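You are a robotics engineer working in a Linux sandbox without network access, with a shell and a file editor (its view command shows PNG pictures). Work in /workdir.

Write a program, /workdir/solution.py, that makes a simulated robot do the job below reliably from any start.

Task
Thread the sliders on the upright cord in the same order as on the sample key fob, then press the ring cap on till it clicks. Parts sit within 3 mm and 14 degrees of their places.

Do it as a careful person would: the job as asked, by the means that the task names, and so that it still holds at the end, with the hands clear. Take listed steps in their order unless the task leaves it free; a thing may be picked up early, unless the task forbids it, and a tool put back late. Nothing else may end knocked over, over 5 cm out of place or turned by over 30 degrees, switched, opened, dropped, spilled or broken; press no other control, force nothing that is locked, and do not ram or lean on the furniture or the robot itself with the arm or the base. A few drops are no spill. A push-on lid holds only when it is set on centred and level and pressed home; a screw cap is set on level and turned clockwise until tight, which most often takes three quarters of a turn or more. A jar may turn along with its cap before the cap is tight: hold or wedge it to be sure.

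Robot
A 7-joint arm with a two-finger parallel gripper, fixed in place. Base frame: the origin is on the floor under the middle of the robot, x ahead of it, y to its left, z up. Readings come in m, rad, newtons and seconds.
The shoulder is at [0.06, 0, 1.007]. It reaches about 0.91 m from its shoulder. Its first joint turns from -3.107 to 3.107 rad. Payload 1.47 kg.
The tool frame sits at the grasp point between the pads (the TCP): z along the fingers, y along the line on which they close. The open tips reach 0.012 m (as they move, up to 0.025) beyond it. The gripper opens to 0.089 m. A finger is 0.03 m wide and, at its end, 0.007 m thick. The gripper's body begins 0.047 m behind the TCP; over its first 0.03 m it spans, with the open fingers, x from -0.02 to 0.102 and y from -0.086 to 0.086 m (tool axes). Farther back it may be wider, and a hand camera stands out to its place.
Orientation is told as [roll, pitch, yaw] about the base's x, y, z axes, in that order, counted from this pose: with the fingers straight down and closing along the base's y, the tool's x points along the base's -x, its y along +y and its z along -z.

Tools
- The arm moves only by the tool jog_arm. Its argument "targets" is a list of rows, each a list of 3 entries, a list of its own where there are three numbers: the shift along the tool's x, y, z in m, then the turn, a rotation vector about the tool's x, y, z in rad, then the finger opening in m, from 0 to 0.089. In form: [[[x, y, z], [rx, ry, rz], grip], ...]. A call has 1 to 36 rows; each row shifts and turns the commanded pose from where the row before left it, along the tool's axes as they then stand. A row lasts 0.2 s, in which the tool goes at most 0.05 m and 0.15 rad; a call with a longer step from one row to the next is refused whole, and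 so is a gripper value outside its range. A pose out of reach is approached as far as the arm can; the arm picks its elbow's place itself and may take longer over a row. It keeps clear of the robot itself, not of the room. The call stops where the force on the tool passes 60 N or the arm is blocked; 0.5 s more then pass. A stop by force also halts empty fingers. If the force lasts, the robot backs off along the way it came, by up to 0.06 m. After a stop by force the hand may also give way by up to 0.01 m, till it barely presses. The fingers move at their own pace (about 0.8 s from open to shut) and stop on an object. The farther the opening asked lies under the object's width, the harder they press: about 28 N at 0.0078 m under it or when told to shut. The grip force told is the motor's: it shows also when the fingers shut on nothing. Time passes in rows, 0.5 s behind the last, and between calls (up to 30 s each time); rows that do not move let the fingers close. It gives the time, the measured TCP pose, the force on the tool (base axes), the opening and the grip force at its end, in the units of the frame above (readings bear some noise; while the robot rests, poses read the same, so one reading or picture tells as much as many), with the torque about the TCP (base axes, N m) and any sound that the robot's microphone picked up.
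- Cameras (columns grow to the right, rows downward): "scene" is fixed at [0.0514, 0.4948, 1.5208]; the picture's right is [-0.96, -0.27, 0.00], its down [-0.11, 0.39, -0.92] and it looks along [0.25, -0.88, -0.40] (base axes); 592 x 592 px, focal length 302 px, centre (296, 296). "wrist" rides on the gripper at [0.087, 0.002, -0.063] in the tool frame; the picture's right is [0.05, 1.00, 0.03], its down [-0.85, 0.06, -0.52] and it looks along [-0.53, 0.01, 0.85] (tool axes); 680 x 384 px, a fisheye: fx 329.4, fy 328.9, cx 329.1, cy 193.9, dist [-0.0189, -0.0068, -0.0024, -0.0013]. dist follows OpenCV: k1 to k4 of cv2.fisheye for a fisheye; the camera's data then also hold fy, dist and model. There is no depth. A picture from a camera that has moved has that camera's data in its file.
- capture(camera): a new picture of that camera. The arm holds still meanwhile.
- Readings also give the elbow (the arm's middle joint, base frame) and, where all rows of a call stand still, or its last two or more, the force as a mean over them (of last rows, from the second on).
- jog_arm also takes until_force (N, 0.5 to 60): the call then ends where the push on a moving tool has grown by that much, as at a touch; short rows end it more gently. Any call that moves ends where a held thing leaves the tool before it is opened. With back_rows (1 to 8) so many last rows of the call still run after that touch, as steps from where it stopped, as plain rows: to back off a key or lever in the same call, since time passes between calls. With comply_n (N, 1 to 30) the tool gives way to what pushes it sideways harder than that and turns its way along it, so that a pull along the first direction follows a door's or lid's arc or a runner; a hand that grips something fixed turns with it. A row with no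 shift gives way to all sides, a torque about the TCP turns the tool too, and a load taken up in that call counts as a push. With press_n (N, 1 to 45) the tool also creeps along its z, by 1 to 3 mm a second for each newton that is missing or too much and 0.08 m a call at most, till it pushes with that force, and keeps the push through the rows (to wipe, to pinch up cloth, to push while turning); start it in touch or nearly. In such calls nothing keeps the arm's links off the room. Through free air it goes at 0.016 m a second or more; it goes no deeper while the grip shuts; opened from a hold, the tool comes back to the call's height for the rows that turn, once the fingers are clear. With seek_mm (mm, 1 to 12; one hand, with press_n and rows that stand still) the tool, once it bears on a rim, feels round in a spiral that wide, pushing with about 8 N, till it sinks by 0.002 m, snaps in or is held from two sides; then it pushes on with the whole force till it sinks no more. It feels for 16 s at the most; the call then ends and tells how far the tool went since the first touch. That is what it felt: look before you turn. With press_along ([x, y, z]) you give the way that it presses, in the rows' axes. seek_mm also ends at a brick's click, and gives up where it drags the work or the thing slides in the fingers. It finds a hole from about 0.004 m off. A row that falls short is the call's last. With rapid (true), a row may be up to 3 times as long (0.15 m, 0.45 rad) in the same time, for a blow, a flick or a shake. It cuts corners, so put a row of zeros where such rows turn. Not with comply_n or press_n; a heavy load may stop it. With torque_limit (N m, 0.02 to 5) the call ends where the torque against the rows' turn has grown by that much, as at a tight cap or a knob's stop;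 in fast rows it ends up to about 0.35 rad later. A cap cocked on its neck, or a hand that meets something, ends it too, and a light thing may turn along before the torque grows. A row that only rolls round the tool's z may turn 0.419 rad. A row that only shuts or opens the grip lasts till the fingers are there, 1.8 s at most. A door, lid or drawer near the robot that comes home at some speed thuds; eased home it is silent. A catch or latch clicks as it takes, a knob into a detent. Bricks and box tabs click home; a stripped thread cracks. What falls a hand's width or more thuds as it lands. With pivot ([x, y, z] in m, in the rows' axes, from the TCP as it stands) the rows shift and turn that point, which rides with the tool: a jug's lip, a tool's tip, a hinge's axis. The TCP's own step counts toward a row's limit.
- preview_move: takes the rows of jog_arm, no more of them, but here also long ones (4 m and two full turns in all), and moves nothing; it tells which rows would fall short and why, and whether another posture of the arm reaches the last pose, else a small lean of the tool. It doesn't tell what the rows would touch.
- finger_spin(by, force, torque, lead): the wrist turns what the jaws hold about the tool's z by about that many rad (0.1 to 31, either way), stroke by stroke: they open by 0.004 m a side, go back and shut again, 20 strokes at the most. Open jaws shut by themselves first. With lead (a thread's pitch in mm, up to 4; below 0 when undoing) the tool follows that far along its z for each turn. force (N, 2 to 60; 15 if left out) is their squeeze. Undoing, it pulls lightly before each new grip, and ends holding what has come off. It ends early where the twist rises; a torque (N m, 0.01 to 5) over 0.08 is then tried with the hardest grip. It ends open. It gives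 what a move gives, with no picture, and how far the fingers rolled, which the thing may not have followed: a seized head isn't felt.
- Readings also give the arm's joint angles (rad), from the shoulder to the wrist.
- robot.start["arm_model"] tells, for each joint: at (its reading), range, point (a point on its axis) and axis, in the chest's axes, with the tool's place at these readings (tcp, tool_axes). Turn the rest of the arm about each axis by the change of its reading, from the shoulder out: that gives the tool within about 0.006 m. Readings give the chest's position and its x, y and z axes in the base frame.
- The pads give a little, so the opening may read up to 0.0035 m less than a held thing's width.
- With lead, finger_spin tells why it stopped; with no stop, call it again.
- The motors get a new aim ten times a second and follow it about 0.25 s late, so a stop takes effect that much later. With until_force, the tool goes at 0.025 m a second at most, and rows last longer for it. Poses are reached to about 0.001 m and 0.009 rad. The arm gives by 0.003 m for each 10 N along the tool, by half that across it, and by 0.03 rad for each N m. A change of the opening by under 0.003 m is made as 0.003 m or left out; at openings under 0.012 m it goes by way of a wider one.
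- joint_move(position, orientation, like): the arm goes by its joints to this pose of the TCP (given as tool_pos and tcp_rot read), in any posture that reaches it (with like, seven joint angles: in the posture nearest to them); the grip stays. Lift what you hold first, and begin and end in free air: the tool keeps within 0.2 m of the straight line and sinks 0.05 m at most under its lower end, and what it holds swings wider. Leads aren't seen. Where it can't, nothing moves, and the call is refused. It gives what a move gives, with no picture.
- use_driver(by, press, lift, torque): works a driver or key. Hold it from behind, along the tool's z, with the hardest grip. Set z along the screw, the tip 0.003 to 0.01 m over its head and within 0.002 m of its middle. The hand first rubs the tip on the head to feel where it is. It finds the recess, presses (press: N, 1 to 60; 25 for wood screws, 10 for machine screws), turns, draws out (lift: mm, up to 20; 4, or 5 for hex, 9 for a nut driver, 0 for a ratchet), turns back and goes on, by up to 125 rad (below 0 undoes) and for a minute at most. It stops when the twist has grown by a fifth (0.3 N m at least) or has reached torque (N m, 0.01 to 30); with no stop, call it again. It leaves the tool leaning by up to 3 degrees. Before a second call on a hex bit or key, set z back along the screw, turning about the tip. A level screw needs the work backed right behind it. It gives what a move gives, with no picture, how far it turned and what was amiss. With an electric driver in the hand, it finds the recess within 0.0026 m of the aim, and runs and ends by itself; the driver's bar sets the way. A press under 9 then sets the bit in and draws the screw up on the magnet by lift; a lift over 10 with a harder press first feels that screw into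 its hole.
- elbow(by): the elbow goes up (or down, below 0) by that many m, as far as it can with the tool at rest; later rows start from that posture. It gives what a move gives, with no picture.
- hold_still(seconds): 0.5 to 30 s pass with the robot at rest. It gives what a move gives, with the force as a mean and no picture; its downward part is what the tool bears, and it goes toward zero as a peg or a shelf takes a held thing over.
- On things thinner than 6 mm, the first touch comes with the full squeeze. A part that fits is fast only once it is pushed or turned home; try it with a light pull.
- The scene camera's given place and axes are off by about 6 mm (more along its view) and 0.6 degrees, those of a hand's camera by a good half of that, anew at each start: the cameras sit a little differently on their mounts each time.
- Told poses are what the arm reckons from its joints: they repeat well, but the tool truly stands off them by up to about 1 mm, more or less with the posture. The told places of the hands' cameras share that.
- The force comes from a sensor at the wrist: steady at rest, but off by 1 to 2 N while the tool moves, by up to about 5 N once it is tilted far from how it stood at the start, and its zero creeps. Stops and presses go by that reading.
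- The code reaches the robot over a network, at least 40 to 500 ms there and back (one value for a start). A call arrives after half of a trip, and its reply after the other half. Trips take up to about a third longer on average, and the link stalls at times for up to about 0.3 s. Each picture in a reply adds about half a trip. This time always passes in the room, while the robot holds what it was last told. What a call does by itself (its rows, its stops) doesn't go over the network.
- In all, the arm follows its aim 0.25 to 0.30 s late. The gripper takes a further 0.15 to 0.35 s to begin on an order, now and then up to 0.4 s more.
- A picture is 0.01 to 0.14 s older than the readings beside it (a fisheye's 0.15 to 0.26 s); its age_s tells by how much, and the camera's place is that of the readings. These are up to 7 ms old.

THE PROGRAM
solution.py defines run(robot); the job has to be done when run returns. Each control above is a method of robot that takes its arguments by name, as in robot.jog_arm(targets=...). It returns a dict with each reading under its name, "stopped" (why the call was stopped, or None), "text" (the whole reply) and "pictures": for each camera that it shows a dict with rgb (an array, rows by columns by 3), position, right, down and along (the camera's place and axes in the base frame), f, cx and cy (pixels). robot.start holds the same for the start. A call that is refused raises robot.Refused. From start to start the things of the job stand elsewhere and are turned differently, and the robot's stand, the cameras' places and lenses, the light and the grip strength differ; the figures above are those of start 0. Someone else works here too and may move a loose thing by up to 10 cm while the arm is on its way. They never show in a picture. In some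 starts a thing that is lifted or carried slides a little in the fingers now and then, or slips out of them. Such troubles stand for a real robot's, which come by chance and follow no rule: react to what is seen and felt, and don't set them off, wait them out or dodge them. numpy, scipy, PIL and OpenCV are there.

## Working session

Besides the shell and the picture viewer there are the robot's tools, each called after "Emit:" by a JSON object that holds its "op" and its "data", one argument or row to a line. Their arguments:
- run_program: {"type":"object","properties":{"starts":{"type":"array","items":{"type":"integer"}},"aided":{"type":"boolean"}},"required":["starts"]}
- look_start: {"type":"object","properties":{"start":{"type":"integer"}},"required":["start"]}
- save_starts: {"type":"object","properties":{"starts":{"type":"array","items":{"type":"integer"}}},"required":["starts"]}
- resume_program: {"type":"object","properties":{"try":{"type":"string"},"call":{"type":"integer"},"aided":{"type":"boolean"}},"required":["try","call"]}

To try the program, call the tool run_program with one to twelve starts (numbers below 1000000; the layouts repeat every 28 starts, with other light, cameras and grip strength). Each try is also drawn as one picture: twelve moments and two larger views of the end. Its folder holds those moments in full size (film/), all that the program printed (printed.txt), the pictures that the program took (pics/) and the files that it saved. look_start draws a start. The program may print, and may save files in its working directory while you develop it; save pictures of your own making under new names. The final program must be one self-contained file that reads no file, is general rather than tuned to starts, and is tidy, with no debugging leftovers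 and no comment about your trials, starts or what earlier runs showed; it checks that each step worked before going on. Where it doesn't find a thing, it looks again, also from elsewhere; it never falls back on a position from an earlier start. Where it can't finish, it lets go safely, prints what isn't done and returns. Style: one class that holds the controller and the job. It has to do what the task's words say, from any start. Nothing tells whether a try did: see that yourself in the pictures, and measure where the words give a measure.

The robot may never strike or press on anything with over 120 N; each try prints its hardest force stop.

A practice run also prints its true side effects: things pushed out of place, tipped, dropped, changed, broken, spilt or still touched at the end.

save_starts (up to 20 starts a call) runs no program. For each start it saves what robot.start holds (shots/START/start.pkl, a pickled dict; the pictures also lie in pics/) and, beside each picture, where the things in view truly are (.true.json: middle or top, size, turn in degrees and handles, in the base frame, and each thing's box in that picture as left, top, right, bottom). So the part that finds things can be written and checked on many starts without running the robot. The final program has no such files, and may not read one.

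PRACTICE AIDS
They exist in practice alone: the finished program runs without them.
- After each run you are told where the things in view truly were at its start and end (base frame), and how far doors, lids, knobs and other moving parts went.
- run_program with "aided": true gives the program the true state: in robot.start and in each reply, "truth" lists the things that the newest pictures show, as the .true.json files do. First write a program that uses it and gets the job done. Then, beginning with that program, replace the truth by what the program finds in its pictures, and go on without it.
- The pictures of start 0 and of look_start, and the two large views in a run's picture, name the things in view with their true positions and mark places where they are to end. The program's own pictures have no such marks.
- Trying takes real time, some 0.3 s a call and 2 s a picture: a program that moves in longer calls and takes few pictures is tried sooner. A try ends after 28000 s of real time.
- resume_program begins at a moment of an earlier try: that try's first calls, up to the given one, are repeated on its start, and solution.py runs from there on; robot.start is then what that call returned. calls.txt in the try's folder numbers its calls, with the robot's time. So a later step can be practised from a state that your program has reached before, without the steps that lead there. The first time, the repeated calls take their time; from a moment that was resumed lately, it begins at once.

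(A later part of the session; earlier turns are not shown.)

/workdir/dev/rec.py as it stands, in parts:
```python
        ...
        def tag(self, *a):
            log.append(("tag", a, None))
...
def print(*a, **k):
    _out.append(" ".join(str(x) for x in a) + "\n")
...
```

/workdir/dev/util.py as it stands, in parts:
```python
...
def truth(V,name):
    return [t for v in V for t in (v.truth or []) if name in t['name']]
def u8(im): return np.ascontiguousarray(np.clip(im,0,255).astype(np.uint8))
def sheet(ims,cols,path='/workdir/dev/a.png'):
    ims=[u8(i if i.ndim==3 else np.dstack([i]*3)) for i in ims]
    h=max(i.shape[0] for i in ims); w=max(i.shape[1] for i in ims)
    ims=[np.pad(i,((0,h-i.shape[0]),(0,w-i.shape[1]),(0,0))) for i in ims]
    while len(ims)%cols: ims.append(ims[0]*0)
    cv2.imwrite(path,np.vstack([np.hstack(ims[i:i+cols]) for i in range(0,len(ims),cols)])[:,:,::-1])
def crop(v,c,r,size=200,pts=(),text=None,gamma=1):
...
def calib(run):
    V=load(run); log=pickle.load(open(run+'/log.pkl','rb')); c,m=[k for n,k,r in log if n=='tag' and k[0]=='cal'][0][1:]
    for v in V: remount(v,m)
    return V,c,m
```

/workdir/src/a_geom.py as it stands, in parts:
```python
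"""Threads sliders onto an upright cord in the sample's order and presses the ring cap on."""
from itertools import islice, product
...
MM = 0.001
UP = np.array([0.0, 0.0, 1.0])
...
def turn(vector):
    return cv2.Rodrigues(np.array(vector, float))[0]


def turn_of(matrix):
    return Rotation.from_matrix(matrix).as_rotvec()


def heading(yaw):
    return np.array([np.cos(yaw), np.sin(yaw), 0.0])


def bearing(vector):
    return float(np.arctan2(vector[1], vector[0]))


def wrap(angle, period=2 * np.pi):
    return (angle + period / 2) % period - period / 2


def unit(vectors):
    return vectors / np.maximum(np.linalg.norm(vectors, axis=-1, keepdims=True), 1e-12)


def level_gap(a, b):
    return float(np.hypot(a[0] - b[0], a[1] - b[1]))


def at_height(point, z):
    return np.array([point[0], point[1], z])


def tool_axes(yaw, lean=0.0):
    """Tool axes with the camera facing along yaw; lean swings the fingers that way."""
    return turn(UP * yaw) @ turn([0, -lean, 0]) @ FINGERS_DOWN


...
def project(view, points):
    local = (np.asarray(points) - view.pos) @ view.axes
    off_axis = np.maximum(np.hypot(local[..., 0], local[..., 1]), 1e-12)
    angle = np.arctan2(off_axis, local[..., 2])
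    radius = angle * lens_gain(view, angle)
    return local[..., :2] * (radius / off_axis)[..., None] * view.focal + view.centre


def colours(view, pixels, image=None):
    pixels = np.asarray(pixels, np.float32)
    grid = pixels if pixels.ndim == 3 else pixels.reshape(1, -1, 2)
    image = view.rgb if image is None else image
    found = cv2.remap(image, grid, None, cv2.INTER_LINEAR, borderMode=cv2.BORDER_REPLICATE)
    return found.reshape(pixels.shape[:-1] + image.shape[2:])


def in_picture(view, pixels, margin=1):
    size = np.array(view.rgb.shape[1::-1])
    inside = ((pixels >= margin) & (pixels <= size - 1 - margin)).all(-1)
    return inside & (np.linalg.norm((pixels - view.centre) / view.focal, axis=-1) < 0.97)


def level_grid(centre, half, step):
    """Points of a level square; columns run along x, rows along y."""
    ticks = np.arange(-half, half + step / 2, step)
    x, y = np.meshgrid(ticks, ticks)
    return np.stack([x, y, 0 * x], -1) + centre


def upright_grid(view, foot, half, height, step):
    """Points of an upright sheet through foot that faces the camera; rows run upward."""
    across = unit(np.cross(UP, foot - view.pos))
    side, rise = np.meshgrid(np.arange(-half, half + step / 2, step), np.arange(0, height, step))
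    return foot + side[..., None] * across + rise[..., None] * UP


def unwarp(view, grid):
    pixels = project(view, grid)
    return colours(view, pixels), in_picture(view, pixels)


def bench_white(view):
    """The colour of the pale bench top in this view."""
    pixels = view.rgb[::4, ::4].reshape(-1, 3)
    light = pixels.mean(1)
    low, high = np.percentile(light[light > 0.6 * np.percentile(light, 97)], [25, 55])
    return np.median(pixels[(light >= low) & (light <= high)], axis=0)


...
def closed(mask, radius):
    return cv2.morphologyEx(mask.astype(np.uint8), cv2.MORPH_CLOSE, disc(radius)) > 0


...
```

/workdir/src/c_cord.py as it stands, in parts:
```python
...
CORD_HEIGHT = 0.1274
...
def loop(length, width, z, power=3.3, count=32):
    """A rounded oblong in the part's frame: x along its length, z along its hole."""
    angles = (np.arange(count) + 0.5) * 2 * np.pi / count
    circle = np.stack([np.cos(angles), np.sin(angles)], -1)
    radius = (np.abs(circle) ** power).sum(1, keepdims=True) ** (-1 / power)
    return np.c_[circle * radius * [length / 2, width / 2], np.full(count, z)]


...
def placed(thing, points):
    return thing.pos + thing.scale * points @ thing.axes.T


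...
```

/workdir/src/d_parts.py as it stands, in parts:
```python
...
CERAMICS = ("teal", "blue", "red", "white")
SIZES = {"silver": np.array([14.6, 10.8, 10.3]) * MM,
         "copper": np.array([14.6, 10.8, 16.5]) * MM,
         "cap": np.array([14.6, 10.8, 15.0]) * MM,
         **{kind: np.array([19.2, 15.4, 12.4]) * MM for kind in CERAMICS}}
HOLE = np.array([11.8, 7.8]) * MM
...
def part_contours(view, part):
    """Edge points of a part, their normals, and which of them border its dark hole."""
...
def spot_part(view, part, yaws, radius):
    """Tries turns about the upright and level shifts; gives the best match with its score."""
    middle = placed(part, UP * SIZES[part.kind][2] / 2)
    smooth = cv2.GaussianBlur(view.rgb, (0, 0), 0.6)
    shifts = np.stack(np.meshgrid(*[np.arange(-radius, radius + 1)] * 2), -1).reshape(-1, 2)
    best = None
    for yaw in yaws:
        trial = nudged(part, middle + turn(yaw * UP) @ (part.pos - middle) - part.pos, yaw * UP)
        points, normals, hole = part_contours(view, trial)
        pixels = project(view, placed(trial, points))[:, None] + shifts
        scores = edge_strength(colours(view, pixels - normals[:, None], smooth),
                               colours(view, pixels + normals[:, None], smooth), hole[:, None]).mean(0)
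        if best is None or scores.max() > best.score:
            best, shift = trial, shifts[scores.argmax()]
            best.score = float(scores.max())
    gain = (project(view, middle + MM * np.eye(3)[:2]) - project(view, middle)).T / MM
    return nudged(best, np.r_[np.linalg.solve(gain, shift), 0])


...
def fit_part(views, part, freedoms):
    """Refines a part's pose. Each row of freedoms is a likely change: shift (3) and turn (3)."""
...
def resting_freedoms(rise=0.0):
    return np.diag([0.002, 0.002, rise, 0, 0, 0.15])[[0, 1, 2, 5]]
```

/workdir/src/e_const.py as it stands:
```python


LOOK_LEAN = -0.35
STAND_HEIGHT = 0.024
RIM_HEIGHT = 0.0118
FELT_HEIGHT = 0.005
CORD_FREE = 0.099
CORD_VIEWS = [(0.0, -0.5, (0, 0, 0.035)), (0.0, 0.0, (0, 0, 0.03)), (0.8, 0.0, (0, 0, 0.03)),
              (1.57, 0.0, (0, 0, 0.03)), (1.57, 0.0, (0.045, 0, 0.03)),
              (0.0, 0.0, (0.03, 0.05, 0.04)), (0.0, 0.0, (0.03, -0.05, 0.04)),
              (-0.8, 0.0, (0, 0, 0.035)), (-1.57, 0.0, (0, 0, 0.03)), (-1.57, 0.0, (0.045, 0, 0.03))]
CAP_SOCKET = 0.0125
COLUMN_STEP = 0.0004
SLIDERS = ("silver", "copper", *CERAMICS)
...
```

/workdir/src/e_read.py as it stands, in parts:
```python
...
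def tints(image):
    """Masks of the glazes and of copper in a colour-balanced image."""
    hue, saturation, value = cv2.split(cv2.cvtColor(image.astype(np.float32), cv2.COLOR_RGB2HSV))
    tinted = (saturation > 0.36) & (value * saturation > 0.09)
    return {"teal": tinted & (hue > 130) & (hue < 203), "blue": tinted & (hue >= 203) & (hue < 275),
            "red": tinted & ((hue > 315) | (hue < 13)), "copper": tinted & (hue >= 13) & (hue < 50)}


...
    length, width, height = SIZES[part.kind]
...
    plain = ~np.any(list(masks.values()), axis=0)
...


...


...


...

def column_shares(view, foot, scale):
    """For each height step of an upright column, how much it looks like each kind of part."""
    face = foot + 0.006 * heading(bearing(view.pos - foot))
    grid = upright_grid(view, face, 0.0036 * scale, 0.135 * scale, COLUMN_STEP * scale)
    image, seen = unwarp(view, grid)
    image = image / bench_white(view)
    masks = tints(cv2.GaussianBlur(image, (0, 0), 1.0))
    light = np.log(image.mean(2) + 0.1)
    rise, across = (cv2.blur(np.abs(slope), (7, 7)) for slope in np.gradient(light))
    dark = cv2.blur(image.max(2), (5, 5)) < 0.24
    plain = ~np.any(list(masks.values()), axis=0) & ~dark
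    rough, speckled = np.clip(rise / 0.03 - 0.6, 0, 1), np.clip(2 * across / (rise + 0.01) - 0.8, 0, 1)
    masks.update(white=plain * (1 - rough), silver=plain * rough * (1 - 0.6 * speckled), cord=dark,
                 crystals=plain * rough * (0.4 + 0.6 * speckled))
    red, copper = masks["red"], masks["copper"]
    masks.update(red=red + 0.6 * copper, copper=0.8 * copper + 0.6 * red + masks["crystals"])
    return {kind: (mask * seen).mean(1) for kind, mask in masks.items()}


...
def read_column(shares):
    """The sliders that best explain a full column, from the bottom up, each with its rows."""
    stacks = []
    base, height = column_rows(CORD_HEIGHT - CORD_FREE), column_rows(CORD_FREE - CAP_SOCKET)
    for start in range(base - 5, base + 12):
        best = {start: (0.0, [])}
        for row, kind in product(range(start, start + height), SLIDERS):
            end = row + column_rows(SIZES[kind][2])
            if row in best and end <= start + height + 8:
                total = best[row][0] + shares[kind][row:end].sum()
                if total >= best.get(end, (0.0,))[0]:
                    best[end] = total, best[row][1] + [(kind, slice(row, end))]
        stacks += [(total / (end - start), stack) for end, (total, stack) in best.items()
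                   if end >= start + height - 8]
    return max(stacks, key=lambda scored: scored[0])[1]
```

View /workdir/dev/a.png

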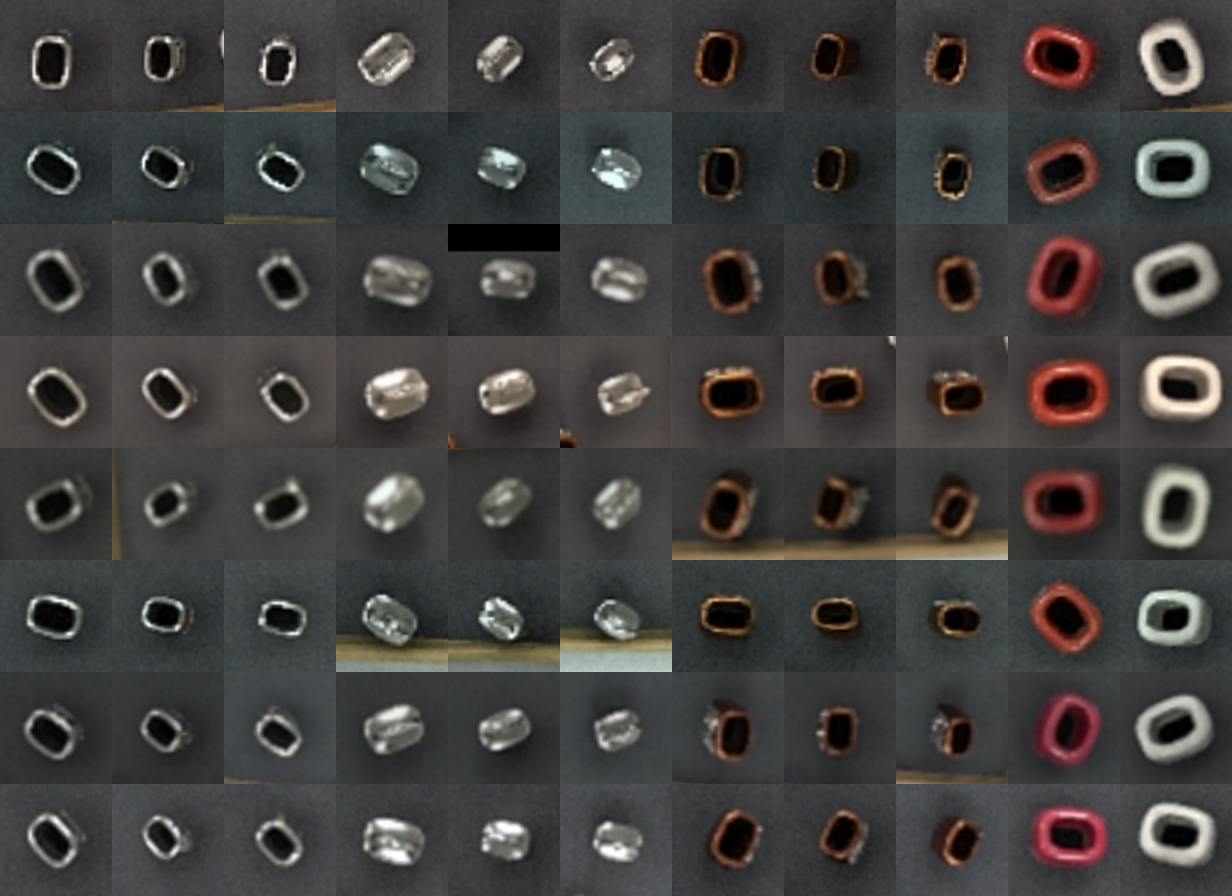

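```bash
cd /workdir && python3 - <<'E'
s=open('/workdir/src/e_read.py').read()
s=s.replace("range(base - 14, base + 12)","range(base - 5, base + 12)").replace('copper=copper + 0.6 * red + masks["crystals"]','copper=0.8 * copper + 0.6 * red + masks["crystals"]')
s=s.replace('''def column_shares(''','''def likeness(view, part, white):
    """0..1 for how well the colours of an upright part's top suit its kind."""
    length, width, height = SIZES[part.kind]
    ring = lambda size: colours(view, project(view, placed(part, loop(*size, height))[None])) / white
    outer = np.array([length, width])
    rim = ring(outer - 2.6 * MM if part.kind in CERAMICS else (outer + HOLE) / 2)
    masks = tints(rim)
    plain = ~np.any(list(masks.values()), axis=0)
    hollow = (ring(HOLE * 0.45).max(2) < 0.26).mean()
    warm = (masks["red"] | masks["copper"]).mean()
    return {"teal": masks["teal"].mean(), "blue": masks["blue"].mean(), "red": warm ** 2, "copper": warm,
            "white": (plain & (rim.mean(2) > 0.55)).mean(), "silver": plain.mean() * hollow,
            "cap": plain.mean() * (1 - hollow) ** 2}[part.kind]


def identify(view, place, floor_z, scale, white):
    """The upright part that best explains what shows at a place."""
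    sight = (place - view.pos) / (place[2] - view.pos[2])
    guesses = []
    for kinds in (CERAMICS, ("silver",), ("copper",), ("cap",)):
        top = place + sight * (floor_z + SIZES[kinds[0]][2] * scale - place[2])
        part = Record(kind=kinds[0], pos=at_height(top, floor_z), axes=np.eye(3), scale=scale)
        radius = int(0.005 * view.focal[0] / np.linalg.norm(place - view.pos))
        part = fit_part([view], spot_part(view, part, np.arange(0, np.pi, 0.22), radius), resting_freedoms())
        for kind in kinds:
            guess = Record(**{**vars(part), "kind": kind})
            guess.score *= likeness(view, guess, white)
            guesses.append(guess)
    guesses.sort(key=lambda g: -g.score); guesses[0].second = guesses[1].kind, round(guesses[1].score, 2)  #DBG
    return max(guesses, key=lambda guess: guess.score)


def inset(tray, points):
    """How far inside a tray's rim the points lie."""
    return (tray.size / 2 - np.abs((points - tray.pos) @ turn(UP * tray.yaw))[..., :2]).min(-1)


def find_parts(view, tray, scale):
    """All that lies in a tray; what is no upright part has no kind."""
    step = 0.0005
    grid = level_grid(at_height(tray.pos, tray.floor_z + 0.011), 0.125, step)
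    image, seen = unwarp(view, grid)
    seen &= inset(tray, grid) > 0.003
    white = np.median(image[seen], axis=0) / FELT_COLOUR
    ratio = cv2.GaussianBlur(image, (0, 0), 0.8) / white / FELT_COLOUR
    odd = closed(seen & ((ratio.max(2) > 1.35) | (ratio.min(2) < 0.55)), 3).astype(np.float32)
    parts = []
    while len(parts) < 14:
        _, most, _, (column, row) = cv2.minMaxLoc(cv2.GaussianBlur(odd, (0, 0), 0.005 / step))
        if most < 0.25:
            break
        part = identify(view, grid[row, column], tray.floor_z, scale, white)
        if part.score < 0.2:
            part = Record(kind=None, pos=at_height(grid[row, column], tray.floor_z), was=part)
        parts.append(part)
        cv2.circle(odd, (column, row), int(0.0125 / step), 0, -1)
    return parts


def column_shares(''')
open('/workdir/src/e_read.py','w').write(s)
s=open('/workdir/src/d_parts.py').read()
s=s.replace("part.pos - middle) - part.pos, yaw * UP)","part.pos - middle) - part.pos, yaw * UP)")
open('/workdir/src/d_parts.py','w').write(s)
E
echo "FELT_COLOUR = np.array([0.37, 0.38, 0.39])" >> src/e_const.py
cat > /tmp/v.py <<'E'
exec(open('/workdir/dev/util.py').read())
R={};Z={}
for run in sorted(glob.glob('runs/011*')):
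    V,c,m=calib(run); c.scale/=1.015; z=c.pos[2]-CORD_HEIGHT*c.scale
    print(run[-3:],[''.join(k[0] for k,r in read_column(column_shares(v,at_height(v.tag[1].pos,z),c.scale))) for v in V if v.tag[0]=='sample'],end=' ')
    W=[v for v in V if v.tag[0]=='tray']
    T=[t for t in truth(W,'') if 'slider' in t['name'] or 'ring cap' in t['name']]
    for U in (W[:3],W[3:]):
        tray=U[0].tag[1]; tray.floor_z=z+FELT_HEIGHT*c.scale; t0=time.time()
        P=find_parts(U[0],tray,c.scale); tt=min([t for t in truth(W,'tray')],key=lambda t:level_gap(t['centre'],tray.pos))
        print(len(P),'%.1fs'%(time.time()-t0),'tray',np.round((tray.pos-tt['centre'])[:2]*1e3),np.round((tray.size-tt['size'][:2])*1e3),end=' ')
        dz=[]
        for p in P:
            t=min(T,key=lambda t:level_gap(t['centre'],p.pos)); k=t['name'].split()[0].replace('ring','cap')
            if p.kind!=k: print('\nWRONG',k,p.kind,getattr(p,'was',p).kind,getattr(p,'was',p).score,level_gap(t['centre'],p.pos)); continue
            R.setdefault(k,[]).append((level_gap(t['centre'],p.pos)*1e3,abs(wrap(np.degrees(bearing(p.axes[:,0]))-t['yaw'],180)),p.score,p.second[1]/p.score))
            q=fit_part([v for v in U if in_picture(v,project(v,p.pos),20)],p,resting_freedoms(.003)); dz.append((k,(q.pos[2]-t['foot_top_z'][0])*1e3))
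        for k,d in dz: Z.setdefault(k,[]).append(d)
        print('dz',np.round([d for k,d in dz],1),end=' ')
    print()
for k,r in R.items(): r=np.array(r); print(k,len(r),'pos max %.1f yaw med %.1f max %.1f score min %.2f med %.2f second max %.2f'%(r[:,0].max(),np.median(r[:,1]),r[:,1].max(),r[:,2].min(),np.median(r[:,2]),r[:,3].max()),'dz %.2f %.2f'%(np.median(Z[k]),np.std(Z[k])))
E
python3 /tmp/v.py
```

```text
112 [] 4 1.1s tray [0. 1.] [-12. -12.] dz [-1.4 -2.2 -1.6 -1.5] 5 1.3s tray [0. 2.] [-12. -13.] 
WRONG red copper copper 0.4142628312110901 0.0015989423448739052
dz [-0.7 -2.  -1.2 -1.3] 
114 ['stwcrts', 'stwcrts'] 4 1.1s tray [-0.  1.] [-14. -13.] dz [2.6 1.8 2.1 0.7] 5 1.4s tray [0. 1.] [-15. -13.] dz [0.6 0.5 0.7 1.4 0.7] 
118 ['stwcrts', 'stwcrts'] 4 1.2s tray [-1.  1.] [-14. -12.] dz [-0.3 -1.1 -2.9 -0.8] 5 1.4s tray [-1.  0.] [-15. -13.] dz [-0.9 -0.2 -0.1  0.  -1.1] 
123 ['stwcrts', 'stwcrts'] 4 1.1s tray [ 0. -0.] [-14. -14.] dz [1.3 1.1 1.9 1.4] 5 1.4s tray [ 1. -1.] [-16. -14.] dz [ 1.6  0.8  0.7  1.  -0. ] 
125 ['stwcrts', 'stwcrts'] 4 1.1s tray [0. 0.] [-13. -14.] dz [-0.6 -0.7 -0.4 -1.1] 5 1.5s tray [ 0. -0.] [-13. -13.] dz [-0.  -0.8 -0.6 -0.6 -1.7] 
127 ['stwcrts', 'ctwsrts'] 4 1.0s tray [-0.  0.] [-13. -12.] dz [ 0.5 -1.6 -0.6 -0.5] 5 1.3s tray [-1. -0.] [-13. -13.] dz [1.5 1.4 1.3 1.1 0.7] 
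135 ['stwcrts', 'stwcrts'] 4 1.0s tray [-0.  2.] [-13. -12.] 
WRONG copper None copper 0.1902044778689742 0.001124098192271156
dz [-0.7 -1.3 -0.9] 5 1.2s tray [-1.  1.] [-14. -13.] dz [ 0.9  0.7 -0.1  0.6 -0.3] 
139 ['stwcrts', 'stwcrts'] 4 1.1s tray [ 1. -1.] [-12. -14.] dz [ 0.7  0.4 -0.3  0.1] 5 1.4s tray [ 1. -1.] [-14. -14.] dz [1.7 1.2 1.8 1.6 0.2] 
teal 16 pos max 1.3 yaw med 0.6 max 1.8 score min 0.33 med 0.46 second max 0.39 dz 0.51 1.08
copper 7 pos max 2.6 yaw med 3.4 max 8.3 score min 0.30 med 0.42 second max 0.37 dz -0.38 1.55
cap 8 pos max 1.5 yaw med 1.7 max 4.1 score min 0.33 med 0.46 second max 0.27 dz -0.77 1.19
silver 16 pos max 2.3 yaw med 1.3 max 4.1 score min 0.47 med 0.58 second max 0.10 dz -0.45 0.98
white 8 pos max 1.7 yaw med 1.1 max 3.5 score min 0.57 med 0.60 second max 0.39 dz 0.28 0.85
blue 8 pos max 1.3 yaw med 3.4 max 5.5 score min 0.28 med 0.34 second max 0.28 dz 0.58 1.11
red 7 pos max 1.0 yaw med 0.8 max 2.5 score min 0.38 med 0.42 second max 0.80 dz 0.84 0.95
```

```bash
cd /workdir && cat > /tmp/v3.py <<'E'
exec(open('/workdir/dev/util.py').read())
def hsv(im):
    h,s,v=cv2.split(cv2.cvtColor(im.astype(np.float32),cv2.COLOR_RGB2HSV)); h=wrap(h,360); return 'h%3.0f..%2.0f s%.2f v%.2f'%(*np.percentile(h,[20,80]),np.median(s),np.median(v))
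for run in sorted(glob.glob('runs/011*')):
    V,c,m=calib(run); c.scale/=1.015; z=c.pos[2]-CORD_HEIGHT*c.scale
    W=[v for v in V if v.tag[0]=='tray']; out=[]
    for name,kind in [('red cer','red'),('copper cr','copper')]:
        t=truth(W,name)[0]; p=np.array(t['centre']); v=min(W[::3],key=lambda v:level_gap(v.pos,p)); tray=v.tag[1]
        g=level_grid(at_height(tray.pos,z+.005),.04,.001); white=np.median(unwarp(v,g)[0].reshape(-1,3),0)/FELT_COLOUR
        for k in ('red','copper'):
            q=Record(kind=k,pos=at_height(p,z+.005),axes=turn(UP*np.radians(t['yaw'])),scale=c.scale); q=fit_part([v],spot_part(v,q,[0],4),resting_freedoms())
            o=SIZES[k][:2]; rim=colours(v,project(v,placed(q,loop(*(o-.0026 if k=='red' else (o+HOLE)/2),SIZES[k][2]))[None]))/white
            out.append((hsv(rim) if k==kind else '')+' %s %.2f*%.2f'%(k[0],q.score,likeness(v,q,white)))
    for v in [v for v in V if v.tag[0]=='sample'][1:]:
        f=at_height(v.tag[1].pos,z); im=unwarp(v,upright_grid(v,f+.006*heading(bearing(v.pos-f)),.003,.135*c.scale,.0004*c.scale))[0]/bench_white(v); out.append('| sample red '+hsv(im[215:232]))
    print(run[-3:],*out)
E
python3 /tmp/v3.py
```

```text
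112 h  2.. 4 s0.55 v0.82 r 0.39*1.00  c 0.41*1.00  r 0.25*0.12 h 22..25 s0.44 v0.61 c 0.49*0.88
114 h  7.. 9 s0.56 v0.81 r 0.38*1.00  c 0.34*0.97  r 0.32*0.00 h 24..27 s0.42 v0.57 c 0.49*0.84 | sample red h  3.. 9 s0.62 v0.69
118 h -0.. 1 s0.54 v0.80 r 0.44*1.00  c 0.26*1.00  r 0.26*0.00 h 20..24 s0.45 v0.65 c 0.44*0.94 | sample red h -1.. 1 s0.57 v0.53
123 h  7.. 8 s0.61 v0.87 r 0.47*1.00  c 0.38*0.97  r 0.30*0.00 h 26..29 s0.46 v0.56 c 0.48*0.97 | sample red h  8.. 9 s0.73 v0.63
125 h -1.. 1 s0.54 v0.77 r 0.43*0.88  c 0.31*1.00  r 0.24*0.10 h 20..24 s0.44 v0.52 c 0.34*0.88 | sample red h  1.. 2 s0.58 v0.54
127 h  8.. 9 s0.61 v0.84 r 0.49*1.00  c 0.38*1.00  r 0.34*0.01 h 24..27 s0.48 v0.64 c 0.48*0.91 | sample red h  8..10 s0.70 v0.65
135 h-10..-9 s0.54 v0.89 r 0.40*1.00  c 0.32*1.00  r 0.32*0.02 h 11..16 s0.36 v0.57 c 0.35*0.56 | sample red h-10..-9 s0.62 v0.51
139 h-10..-8 s0.56 v0.97 r 0.46*1.00  c 0.37*0.88  r 0.31*0.01 h 15..19 s0.42 v0.58 c 0.50*0.62 | sample red h -9..-7 s0.62 v0.48
```

```bash
cd /workdir && python3 - <<'E'
s=open('/workdir/src/e_read.py').read()
s=s.replace("(saturation > 0.36) & (value * saturation > 0.09)","(saturation > 0.28) & (value * saturation > 0.09)").replace("(hue < 13)","(hue < 11)").replace("(hue >= 13)","(hue >= 11)")
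a=s.index('    rough, speckled ='); b=s.index('    return {kind: (mask * seen)')
s=s[:a]+'''    rough, speckled = np.clip(rise / 0.03 - 0.6, 0, 1), np.clip(2 * across / (rise + 0.01) - 0.8, 0, 1)
    red, copper, crystals = masks["red"], masks["copper"], plain * rough * (0.5 + 0.5 * speckled)
    masks.update(white=plain * (1 - 0.7 * rough), cord=dark, crystals=crystals, red=red + 0.5 * copper,
                 silver=plain * (0.4 + rough * (0.6 - 0.4 * speckled)) + 0.3 * copper,
                 copper=0.7 * copper + 0.3 * red + crystals)
'''+s[b:]
a=s.index('    ring = lambda size'); b=s.index('def identify')
s=s[:a]+'''    ring = lambda size: colours(view, project(view, placed(part, loop(*size, height))[None])) / white
    warm = lambda masks: (masks["red"] | masks["copper"]).mean()
    outer = np.array([length, width])
    rim = ring(outer - 2.6 * MM if part.kind in CERAMICS else (outer + HOLE) / 2)
    masks = tints(rim)
    plain = ~np.any(list(masks.values()), axis=0)
    hollow = (ring(HOLE * 0.45).max(2) < 0.26).mean()
    return {"teal": masks["teal"].mean(), "blue": masks["blue"].mean(), "red": warm(masks) ** 2,
            "copper": warm(masks) * (1 - warm(tints(ring(outer + 2.6 * MM))) ** 3),
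            "white": (plain & (rim.mean(2) > 0.55)).mean(), "silver": plain.mean() * hollow,
            "cap": plain.mean() * (1 - hollow) ** 2}[part.kind]


'''+s[b:]
s=s.replace("    return max(stacks, key","    read_column.stacks = stacks  #DBG\n    return max(stacks, key")
open('/workdir/src/e_read.py','w').write(s)
s=open('/tmp/v.py').read()
s=s.replace("""    print(run[-3:],[''.join(k[0] for k,r in read_column(column_shares(v,at_height(v.tag[1].pos,z),c.scale))) for v in V if v.tag[0]=='sample'],end=' ')
""","""    print(run[-3:],end=' ')
    for v in [v for v in V if v.tag[0]=='sample']:
        sh=column_shares(v,at_height(v.tag[1].pos,z),c.scale); st=read_column(sh); nm=lambda st:''.join(k[0] for k,r in st); S=sorted(read_column.stacks,key=lambda s:-s[0]); alt=[s for s in S if nm(s[1])!=nm(st)][0]
        print(nm(st),st[0][1].start,'%.2f min %.2f'%(S[0][0],min(sh[k][r].mean() for k,r in st)),nm(alt[1]),'%.2f |'%alt[0],end=' ')
""").replace("        print(len(P),","        0 and print(len(P),").replace("        print('dz'","        0 and print('dz'")
open('/tmp/v.py','w').write(s)
E
python3 /tmp/v.py
```

```text
112 
114 stwcrts 74 0.89 min 0.82 stscrts 0.82 | stwcrts 71 0.86 min 0.80 stscrts 0.80 | 
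118 stwcrts 79 0.80 min 0.56 stscrts 0.78 | stwcrts 81 0.79 min 0.58 ctwwrts 0.76 | 
123 stwcrts 80 0.84 min 0.63 stscrts 0.82 | stwcrts 77 0.82 min 0.64 stscrts 0.79 | 
125 stwcrts 78 0.81 min 0.69 stscrts 0.79 | stwcrts 77 0.76 min 0.55 ctwwrts 0.74 | 
127 stwcrts 79 0.82 min 0.63 stscrts 0.80 | stwcrts 80 0.74 min 0.53 ctwsrts 0.72 | 
135 stwcrts 78 0.81 min 0.64 stscrts 0.80 | stwcrts 77 0.83 min 0.68 stscrts 0.82 | 
139 stwcrts 78 0.77 min 0.59 stscrts 0.76 | stwcrts 78 0.84 min 0.72 stscrts 0.82 | 
teal 16 pos max 1.3 yaw med 0.6 max 1.8 score min 0.43 med 0.47 second max 0.08 dz 0.51 1.08
copper 8 pos max 2.6 yaw med 3.0 max 8.3 score min 0.26 med 0.47 second max 0.19 dz -0.35 1.45
cap 8 pos max 1.5 yaw med 1.7 max 4.1 score min 0.33 med 0.46 second max 0.27 dz -0.77 1.19
silver 16 pos max 2.3 yaw med 1.3 max 4.1 score min 0.47 med 0.58 second max 0.10 dz -0.45 0.98
white 8 pos max 1.7 yaw med 1.1 max 3.5 score min 0.57 med 0.60 second max 0.39 dz 0.28 0.85
red 8 pos max 1.7 yaw med 0.9 max 2.5 score min 0.37 med 0.43 second max 0.53 dz 0.79 1.11
blue 8 pos max 1.3 yaw med 3.4 max 5.5 score min 0.35 med 0.38 second max 0.08 dz 0.58 1.11
```

```bash
cd /workdir && cat > /tmp/v4.py <<'E'
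exec(open('/workdir/dev/util.py').read())
ims=[]
for run in ['runs/011_start%d'%i for i in (118,125,127,139)]:
    V,c,m=calib(run); c.scale/=1.015; z=c.pos[2]-CORD_HEIGHT*c.scale
    for v in [v for v in V if v.tag[0]=='sample']:
        f=at_height(v.tag[1].pos,z); sh=column_shares(v,f,c.scale); st=read_column(sh)
        im=unwarp(v,upright_grid(v,f+.006*heading(bearing(v.pos-f)),.012,.135*c.scale,.0004*c.scale))[0]/bench_white(v)*215
        im=np.hstack([im]+[np.repeat(sh[k][:,None,None],7,1)*np.array(col) for k,col in [('white',(255,255,255)),('silver',(100,200,255)),('copper',(255,160,0))]])
        for k,r in st: im[r.start,:8]=(255,0,255); im[r.stop,:8]=(255,0,255)
        ims.append(cv2.resize(u8(im[50:325][::-1]),None,fx=1.8,fy=1.8))
sheet(ims,8)
E
rm -f dev/a.png; python3 /tmp/v4.py
```

```text
(no output)
```

View /workdir/dev/a.png

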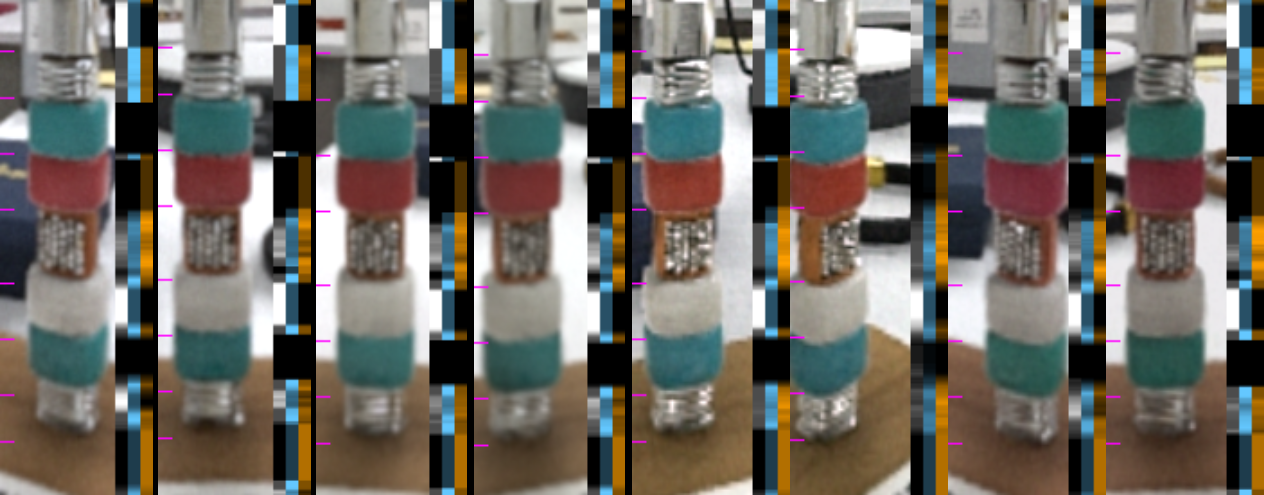

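```bash
cd /workdir && python3 - <<'E'
s=open('/workdir/src/e_read.py').read()
s=s.replace("face = foot + 0.006 *","face = foot + 0.003 *")
s=s.replace('''                total = best[row][0] + shares[kind][row:end].sum()
''','''                middle = slice(row + 6, end - 6)
                total = best[row][0] + shares[kind][middle].mean() * (end - row)
''').replace("[(kind, slice(row, end))]","[(kind, middle)]").replace("range(base - 5, base + 12)","range(base - 6, base + 9)")
open('/workdir/src/e_read.py','w').write(s)
s=open('/tmp/v.py').read()
open('/tmp/v5.py','w').write(s[:s.index("    W=[v for v in V if v.tag[0]=='tray']")]+'    print()\n')
E
python3 /tmp/v5.py
cat > /tmp/v6.py <<'E'
exec(open('/workdir/dev/util.py').read())
V,c,m=calib('runs/010_start5'); c.scale/=1.015
W=[v for v in V if v.tag[0]=='part']; G=[]
for v in W:
    if not G or G[-1][0].tag[1] is not v.tag[1]: G.append([])
    G[-1].append(v)
ims=[]
for g in G:
    t=g[0].tag[1]; k=t['name'].split()[0].replace('ring','cap'); fz=c.pos[2]-(CORD_HEIGHT-FELT_HEIGHT)*c.scale
    if g[4].width<.005: continue
    p=Record(kind=k,pos=at_height(t['centre'],fz),axes=turn(UP*np.radians(t['yaw'])),scale=c.scale)
    p=fit_part(g[:1],spot_part(g[0],p,np.arange(-.3,.31,.1),22),resting_freedoms())
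    q=fit_part([g[0],g[2]],p,resting_freedoms(.002))
    v=g[3]; hold=(q.pos-v.tool_pos)@v.tool_axes; hy=hold[1]; hold[1]=0
    yaw=bearing(v.tool_axes[:,1])+(1-g[0].tag[2])*np.pi/2; rel=v.tool_axes.T@turn(UP*yaw)
    print(k,'dz %.1f'%((q.pos[2]-fz)*1e3),np.round(q.scores,2),'y %.1f'%(hy*1e3),end=' ')
    fits=[(g[0],q),(g[2],q)]
    for v in g[3:7]:
        h=Record(kind=k,pos=v.tool_pos+v.tool_axes@hold,axes=v.tool_axes@rel,scale=c.scale); A=v.tool_axes
        f=fit_part([v],h,np.array([[*(.002*unit(np.cross(A[:,1],-UP))),0,0,0],[*(.001*A[:,1]),0,0,0],[0,0,0,*(.1*A[:,1])]]))
        print('| %.1f %.1f %3.0f° %.2f'%(*((f.pos-h.pos)@A*1e3)[:2],np.degrees(turn_of(f.axes@h.axes.T)@A[:,1]),f.score),end=' '); fits.append((v,f))
    print()
    for v,f in fits:
        tip=v.tool_pos+np.array([[x,s*v.width/2,.025] for x in (-.015,-.011,.011,.015) for s in (-1,1)])@v.tool_axes.T
        ims.append(crop(v,project(v,placed(f,UP*.007)),46,170,[project(v,placed(f,part_contours(v,f)[0]))[::2],project(v,tip)]))
sheet(ims,6)
E
rm -f dev/a.png; python3 /tmp/v6.py
```

```text
112 
114 stwcrts 74 0.96 min 0.87 stwcrtw 0.88 | stwcrts 74 0.92 min 0.72 stwcrtw 0.87 | 
118 stwcrts 84 0.91 min 0.68 wtwcrts 0.89 | stwcrts 84 0.90 min 0.66 wtwwrts 0.86 | 
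123 stwcrts 85 0.95 min 0.74 wtwcrts 0.88 | stwcrts 81 0.94 min 0.73 wtwcrts 0.88 | 
125 stwcrts 81 0.91 min 0.71 wtwcrts 0.85 | stwcrts 80 0.84 min 0.51 wtwwrts 0.84 | 
127 stwcrts 82 0.94 min 0.76 wtwcrts 0.87 | stwcrts 84 0.86 min 0.56 wtwcrts 0.81 | 
135 stwcrts 83 0.94 min 0.77 wtwcrts 0.89 | stwcrts 82 0.95 min 0.83 stwcrtw 0.88 | 
139 stwcrts 81 0.86 min 0.62 wtwcrts 0.84 | stwcrts 80 0.94 min 0.84 wtwcrts 0.87 | 
silver dz -1.1 [0.56 0.18] y 0.9 | 1.8 -0.2   8° 0.22 | -1.3 0.1  -5° 0.19 | -0.8 0.3  -7° 0.17 | -0.3 0.4  -2° 0.15 
teal dz -0.9 [0.48 0.28] y 0.4 | -1.0 0.1  -8° 0.27 | 0.7 0.1  -1° 0.25 | 1.5 -0.2   6° 0.37 | 1.5 0.1   7° 0.34 
white dz -0.6 [0.62 0.29] y 1.5 | 0.1 -0.1  -3° 0.26 | 0.3 0.3   3° 0.23 | 0.7 -0.4  -1° 0.22 | 0.6 -0.5   1° 0.24 
copper dz -0.1 [0.35 0.2 ] y -0.0 | 1.1 -0.2   3° 0.18 | 0.6 -0.2   1° 0.18 | 1.7 0.3   2° 0.24 | 2.1 -0.0   5° 0.19 
red dz -0.8 [0.45 0.13] y 2.8 | 1.0 -0.2   3° 0.19 | 0.7 -0.0   1° 0.27 | 0.6 -0.1   4° 0.15 | 0.9 -0.2   0° 0.28 
silver dz 0.1 [0.59 0.19] y 1.1 | -0.4 0.4  -2° 0.20 | 1.3 0.2   4° 0.16 | 1.5 0.0  10° 0.23 | 1.8 0.1   9° 0.22 
cap dz -0.1 [0.39 0.21] y -4.1 | -0.0 -0.2   1° 0.19 | -0.2 -0.3   0° 0.18 | -0.2 -0.0  -1° 0.19 | -0.6 -0.1  -3° 0.22 
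```

View /workdir/dev/a.png

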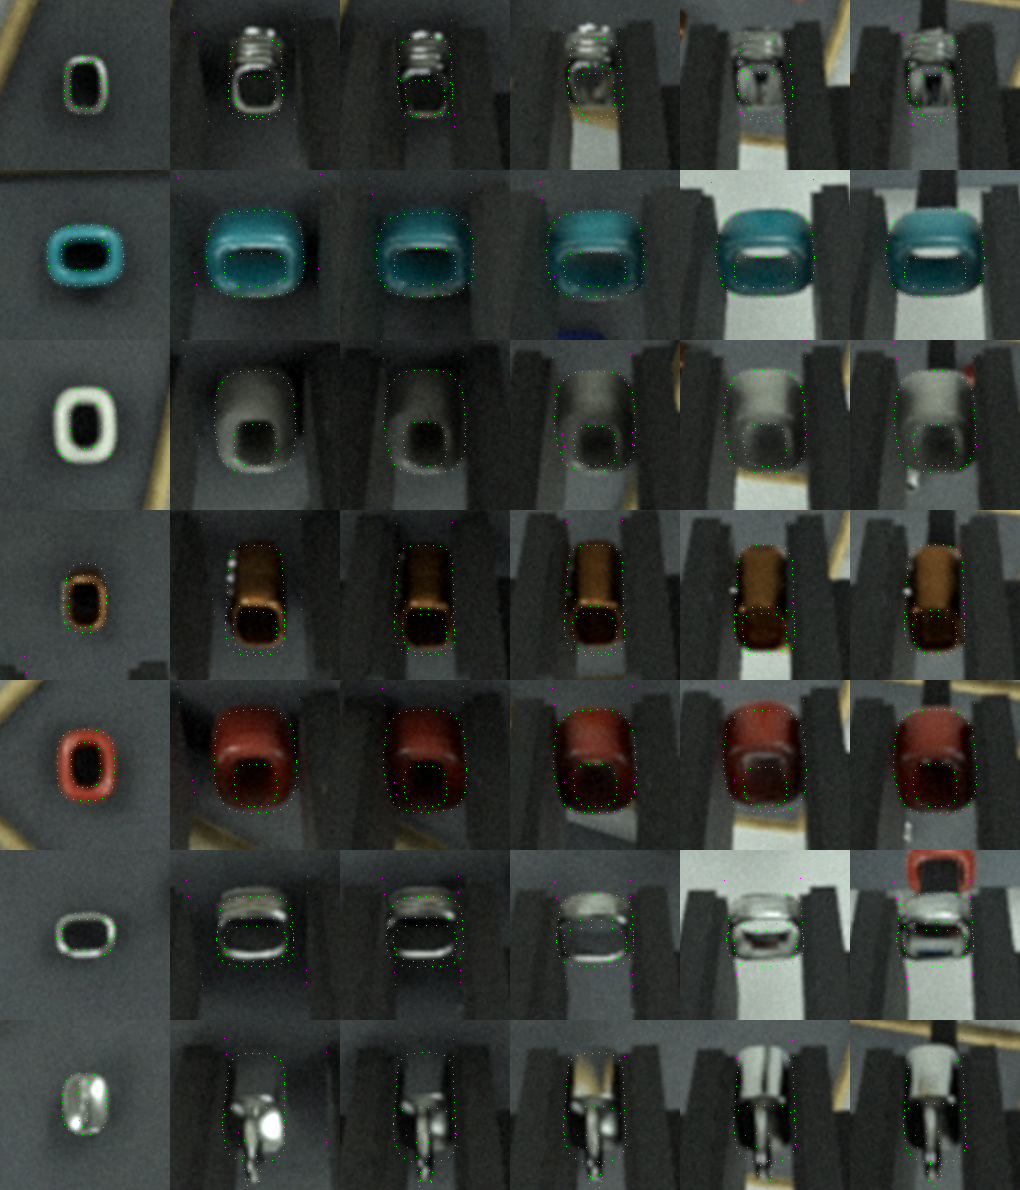

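```bash
cd /workdir && cat > /tmp/v7.py <<'E'
exec(open('/workdir/dev/util.py').read())
for run in sorted(glob.glob('runs/011*'))[1:]:
    V,c,m=calib(run); c.scale/=1.015; z=c.pos[2]-CORD_HEIGHT*c.scale
    for v in [v for v in V if v.tag[0]=='sample']:
        f=at_height(v.tag[1].pos,z); st=read_column(column_shares(v,f,c.scale))
        im=unwarp(v,upright_grid(v,f+.003*heading(bearing(v.pos-f)),.0036*c.scale,.135*c.scale,.0004*c.scale))[0]/bench_white(v)
        L=np.log(im.mean(2)+.1); a,b=np.abs(np.gradient(L)); d=np.abs(cv2.GaussianBlur(L,(0,0),.8)-cv2.GaussianBlur(L,(0,0),2.5))
        print(run[-3:],' '.join('%s %2.0f %2.0f %3.0f'%(k[0],*[np.median(x[r])*1e3 for x in (a,b,d)]) for k,r in st if k in('silver','white','copper')))
E
python3 /tmp/v7.py
```

```text
114 s 109 47  90 w  8  4   8 c 61 69  63 s 79 40  71
114 s 57 44  55 w  7  3   5 c 58 68  67 s 50 52  55
118 s 29 24  29 w  6  6   7 c 46 53  46 s 69 19  46
118 s 53 23  50 w  6  4   5 c 35 52  45 s 84 21  81
123 s 65 32  46 w  6  4   5 c 71 101  76 s 85 30  75
123 s 46 40  56 w  5  3   4 c 75 94  91 s 89 31  50
125 s 47 29  40 w  7  4   4 c 37 51  52 s 50 28  57
125 s 43 25  28 w  7  4   5 c 33 40  37 s 34 26  35
127 s 57 46  60 w 10  6   7 c 80 89  80 s 139 35  97
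127 s 30 53  61 w  7  6   7 c 76 76  94 s 91 50  95
135 s 37 24  38 w  6  3   4 c 45 59  44 s 69 23  50
135 s 62 26  47 w  5  3   4 c 52 71  60 s 48 25  47
139 s 27 33  47 w  7  6   7 c 40 56  51 s 28 32  59
139 s 53 27  41 w  8  5   6 c 46 67  51 s 59 34  55
```

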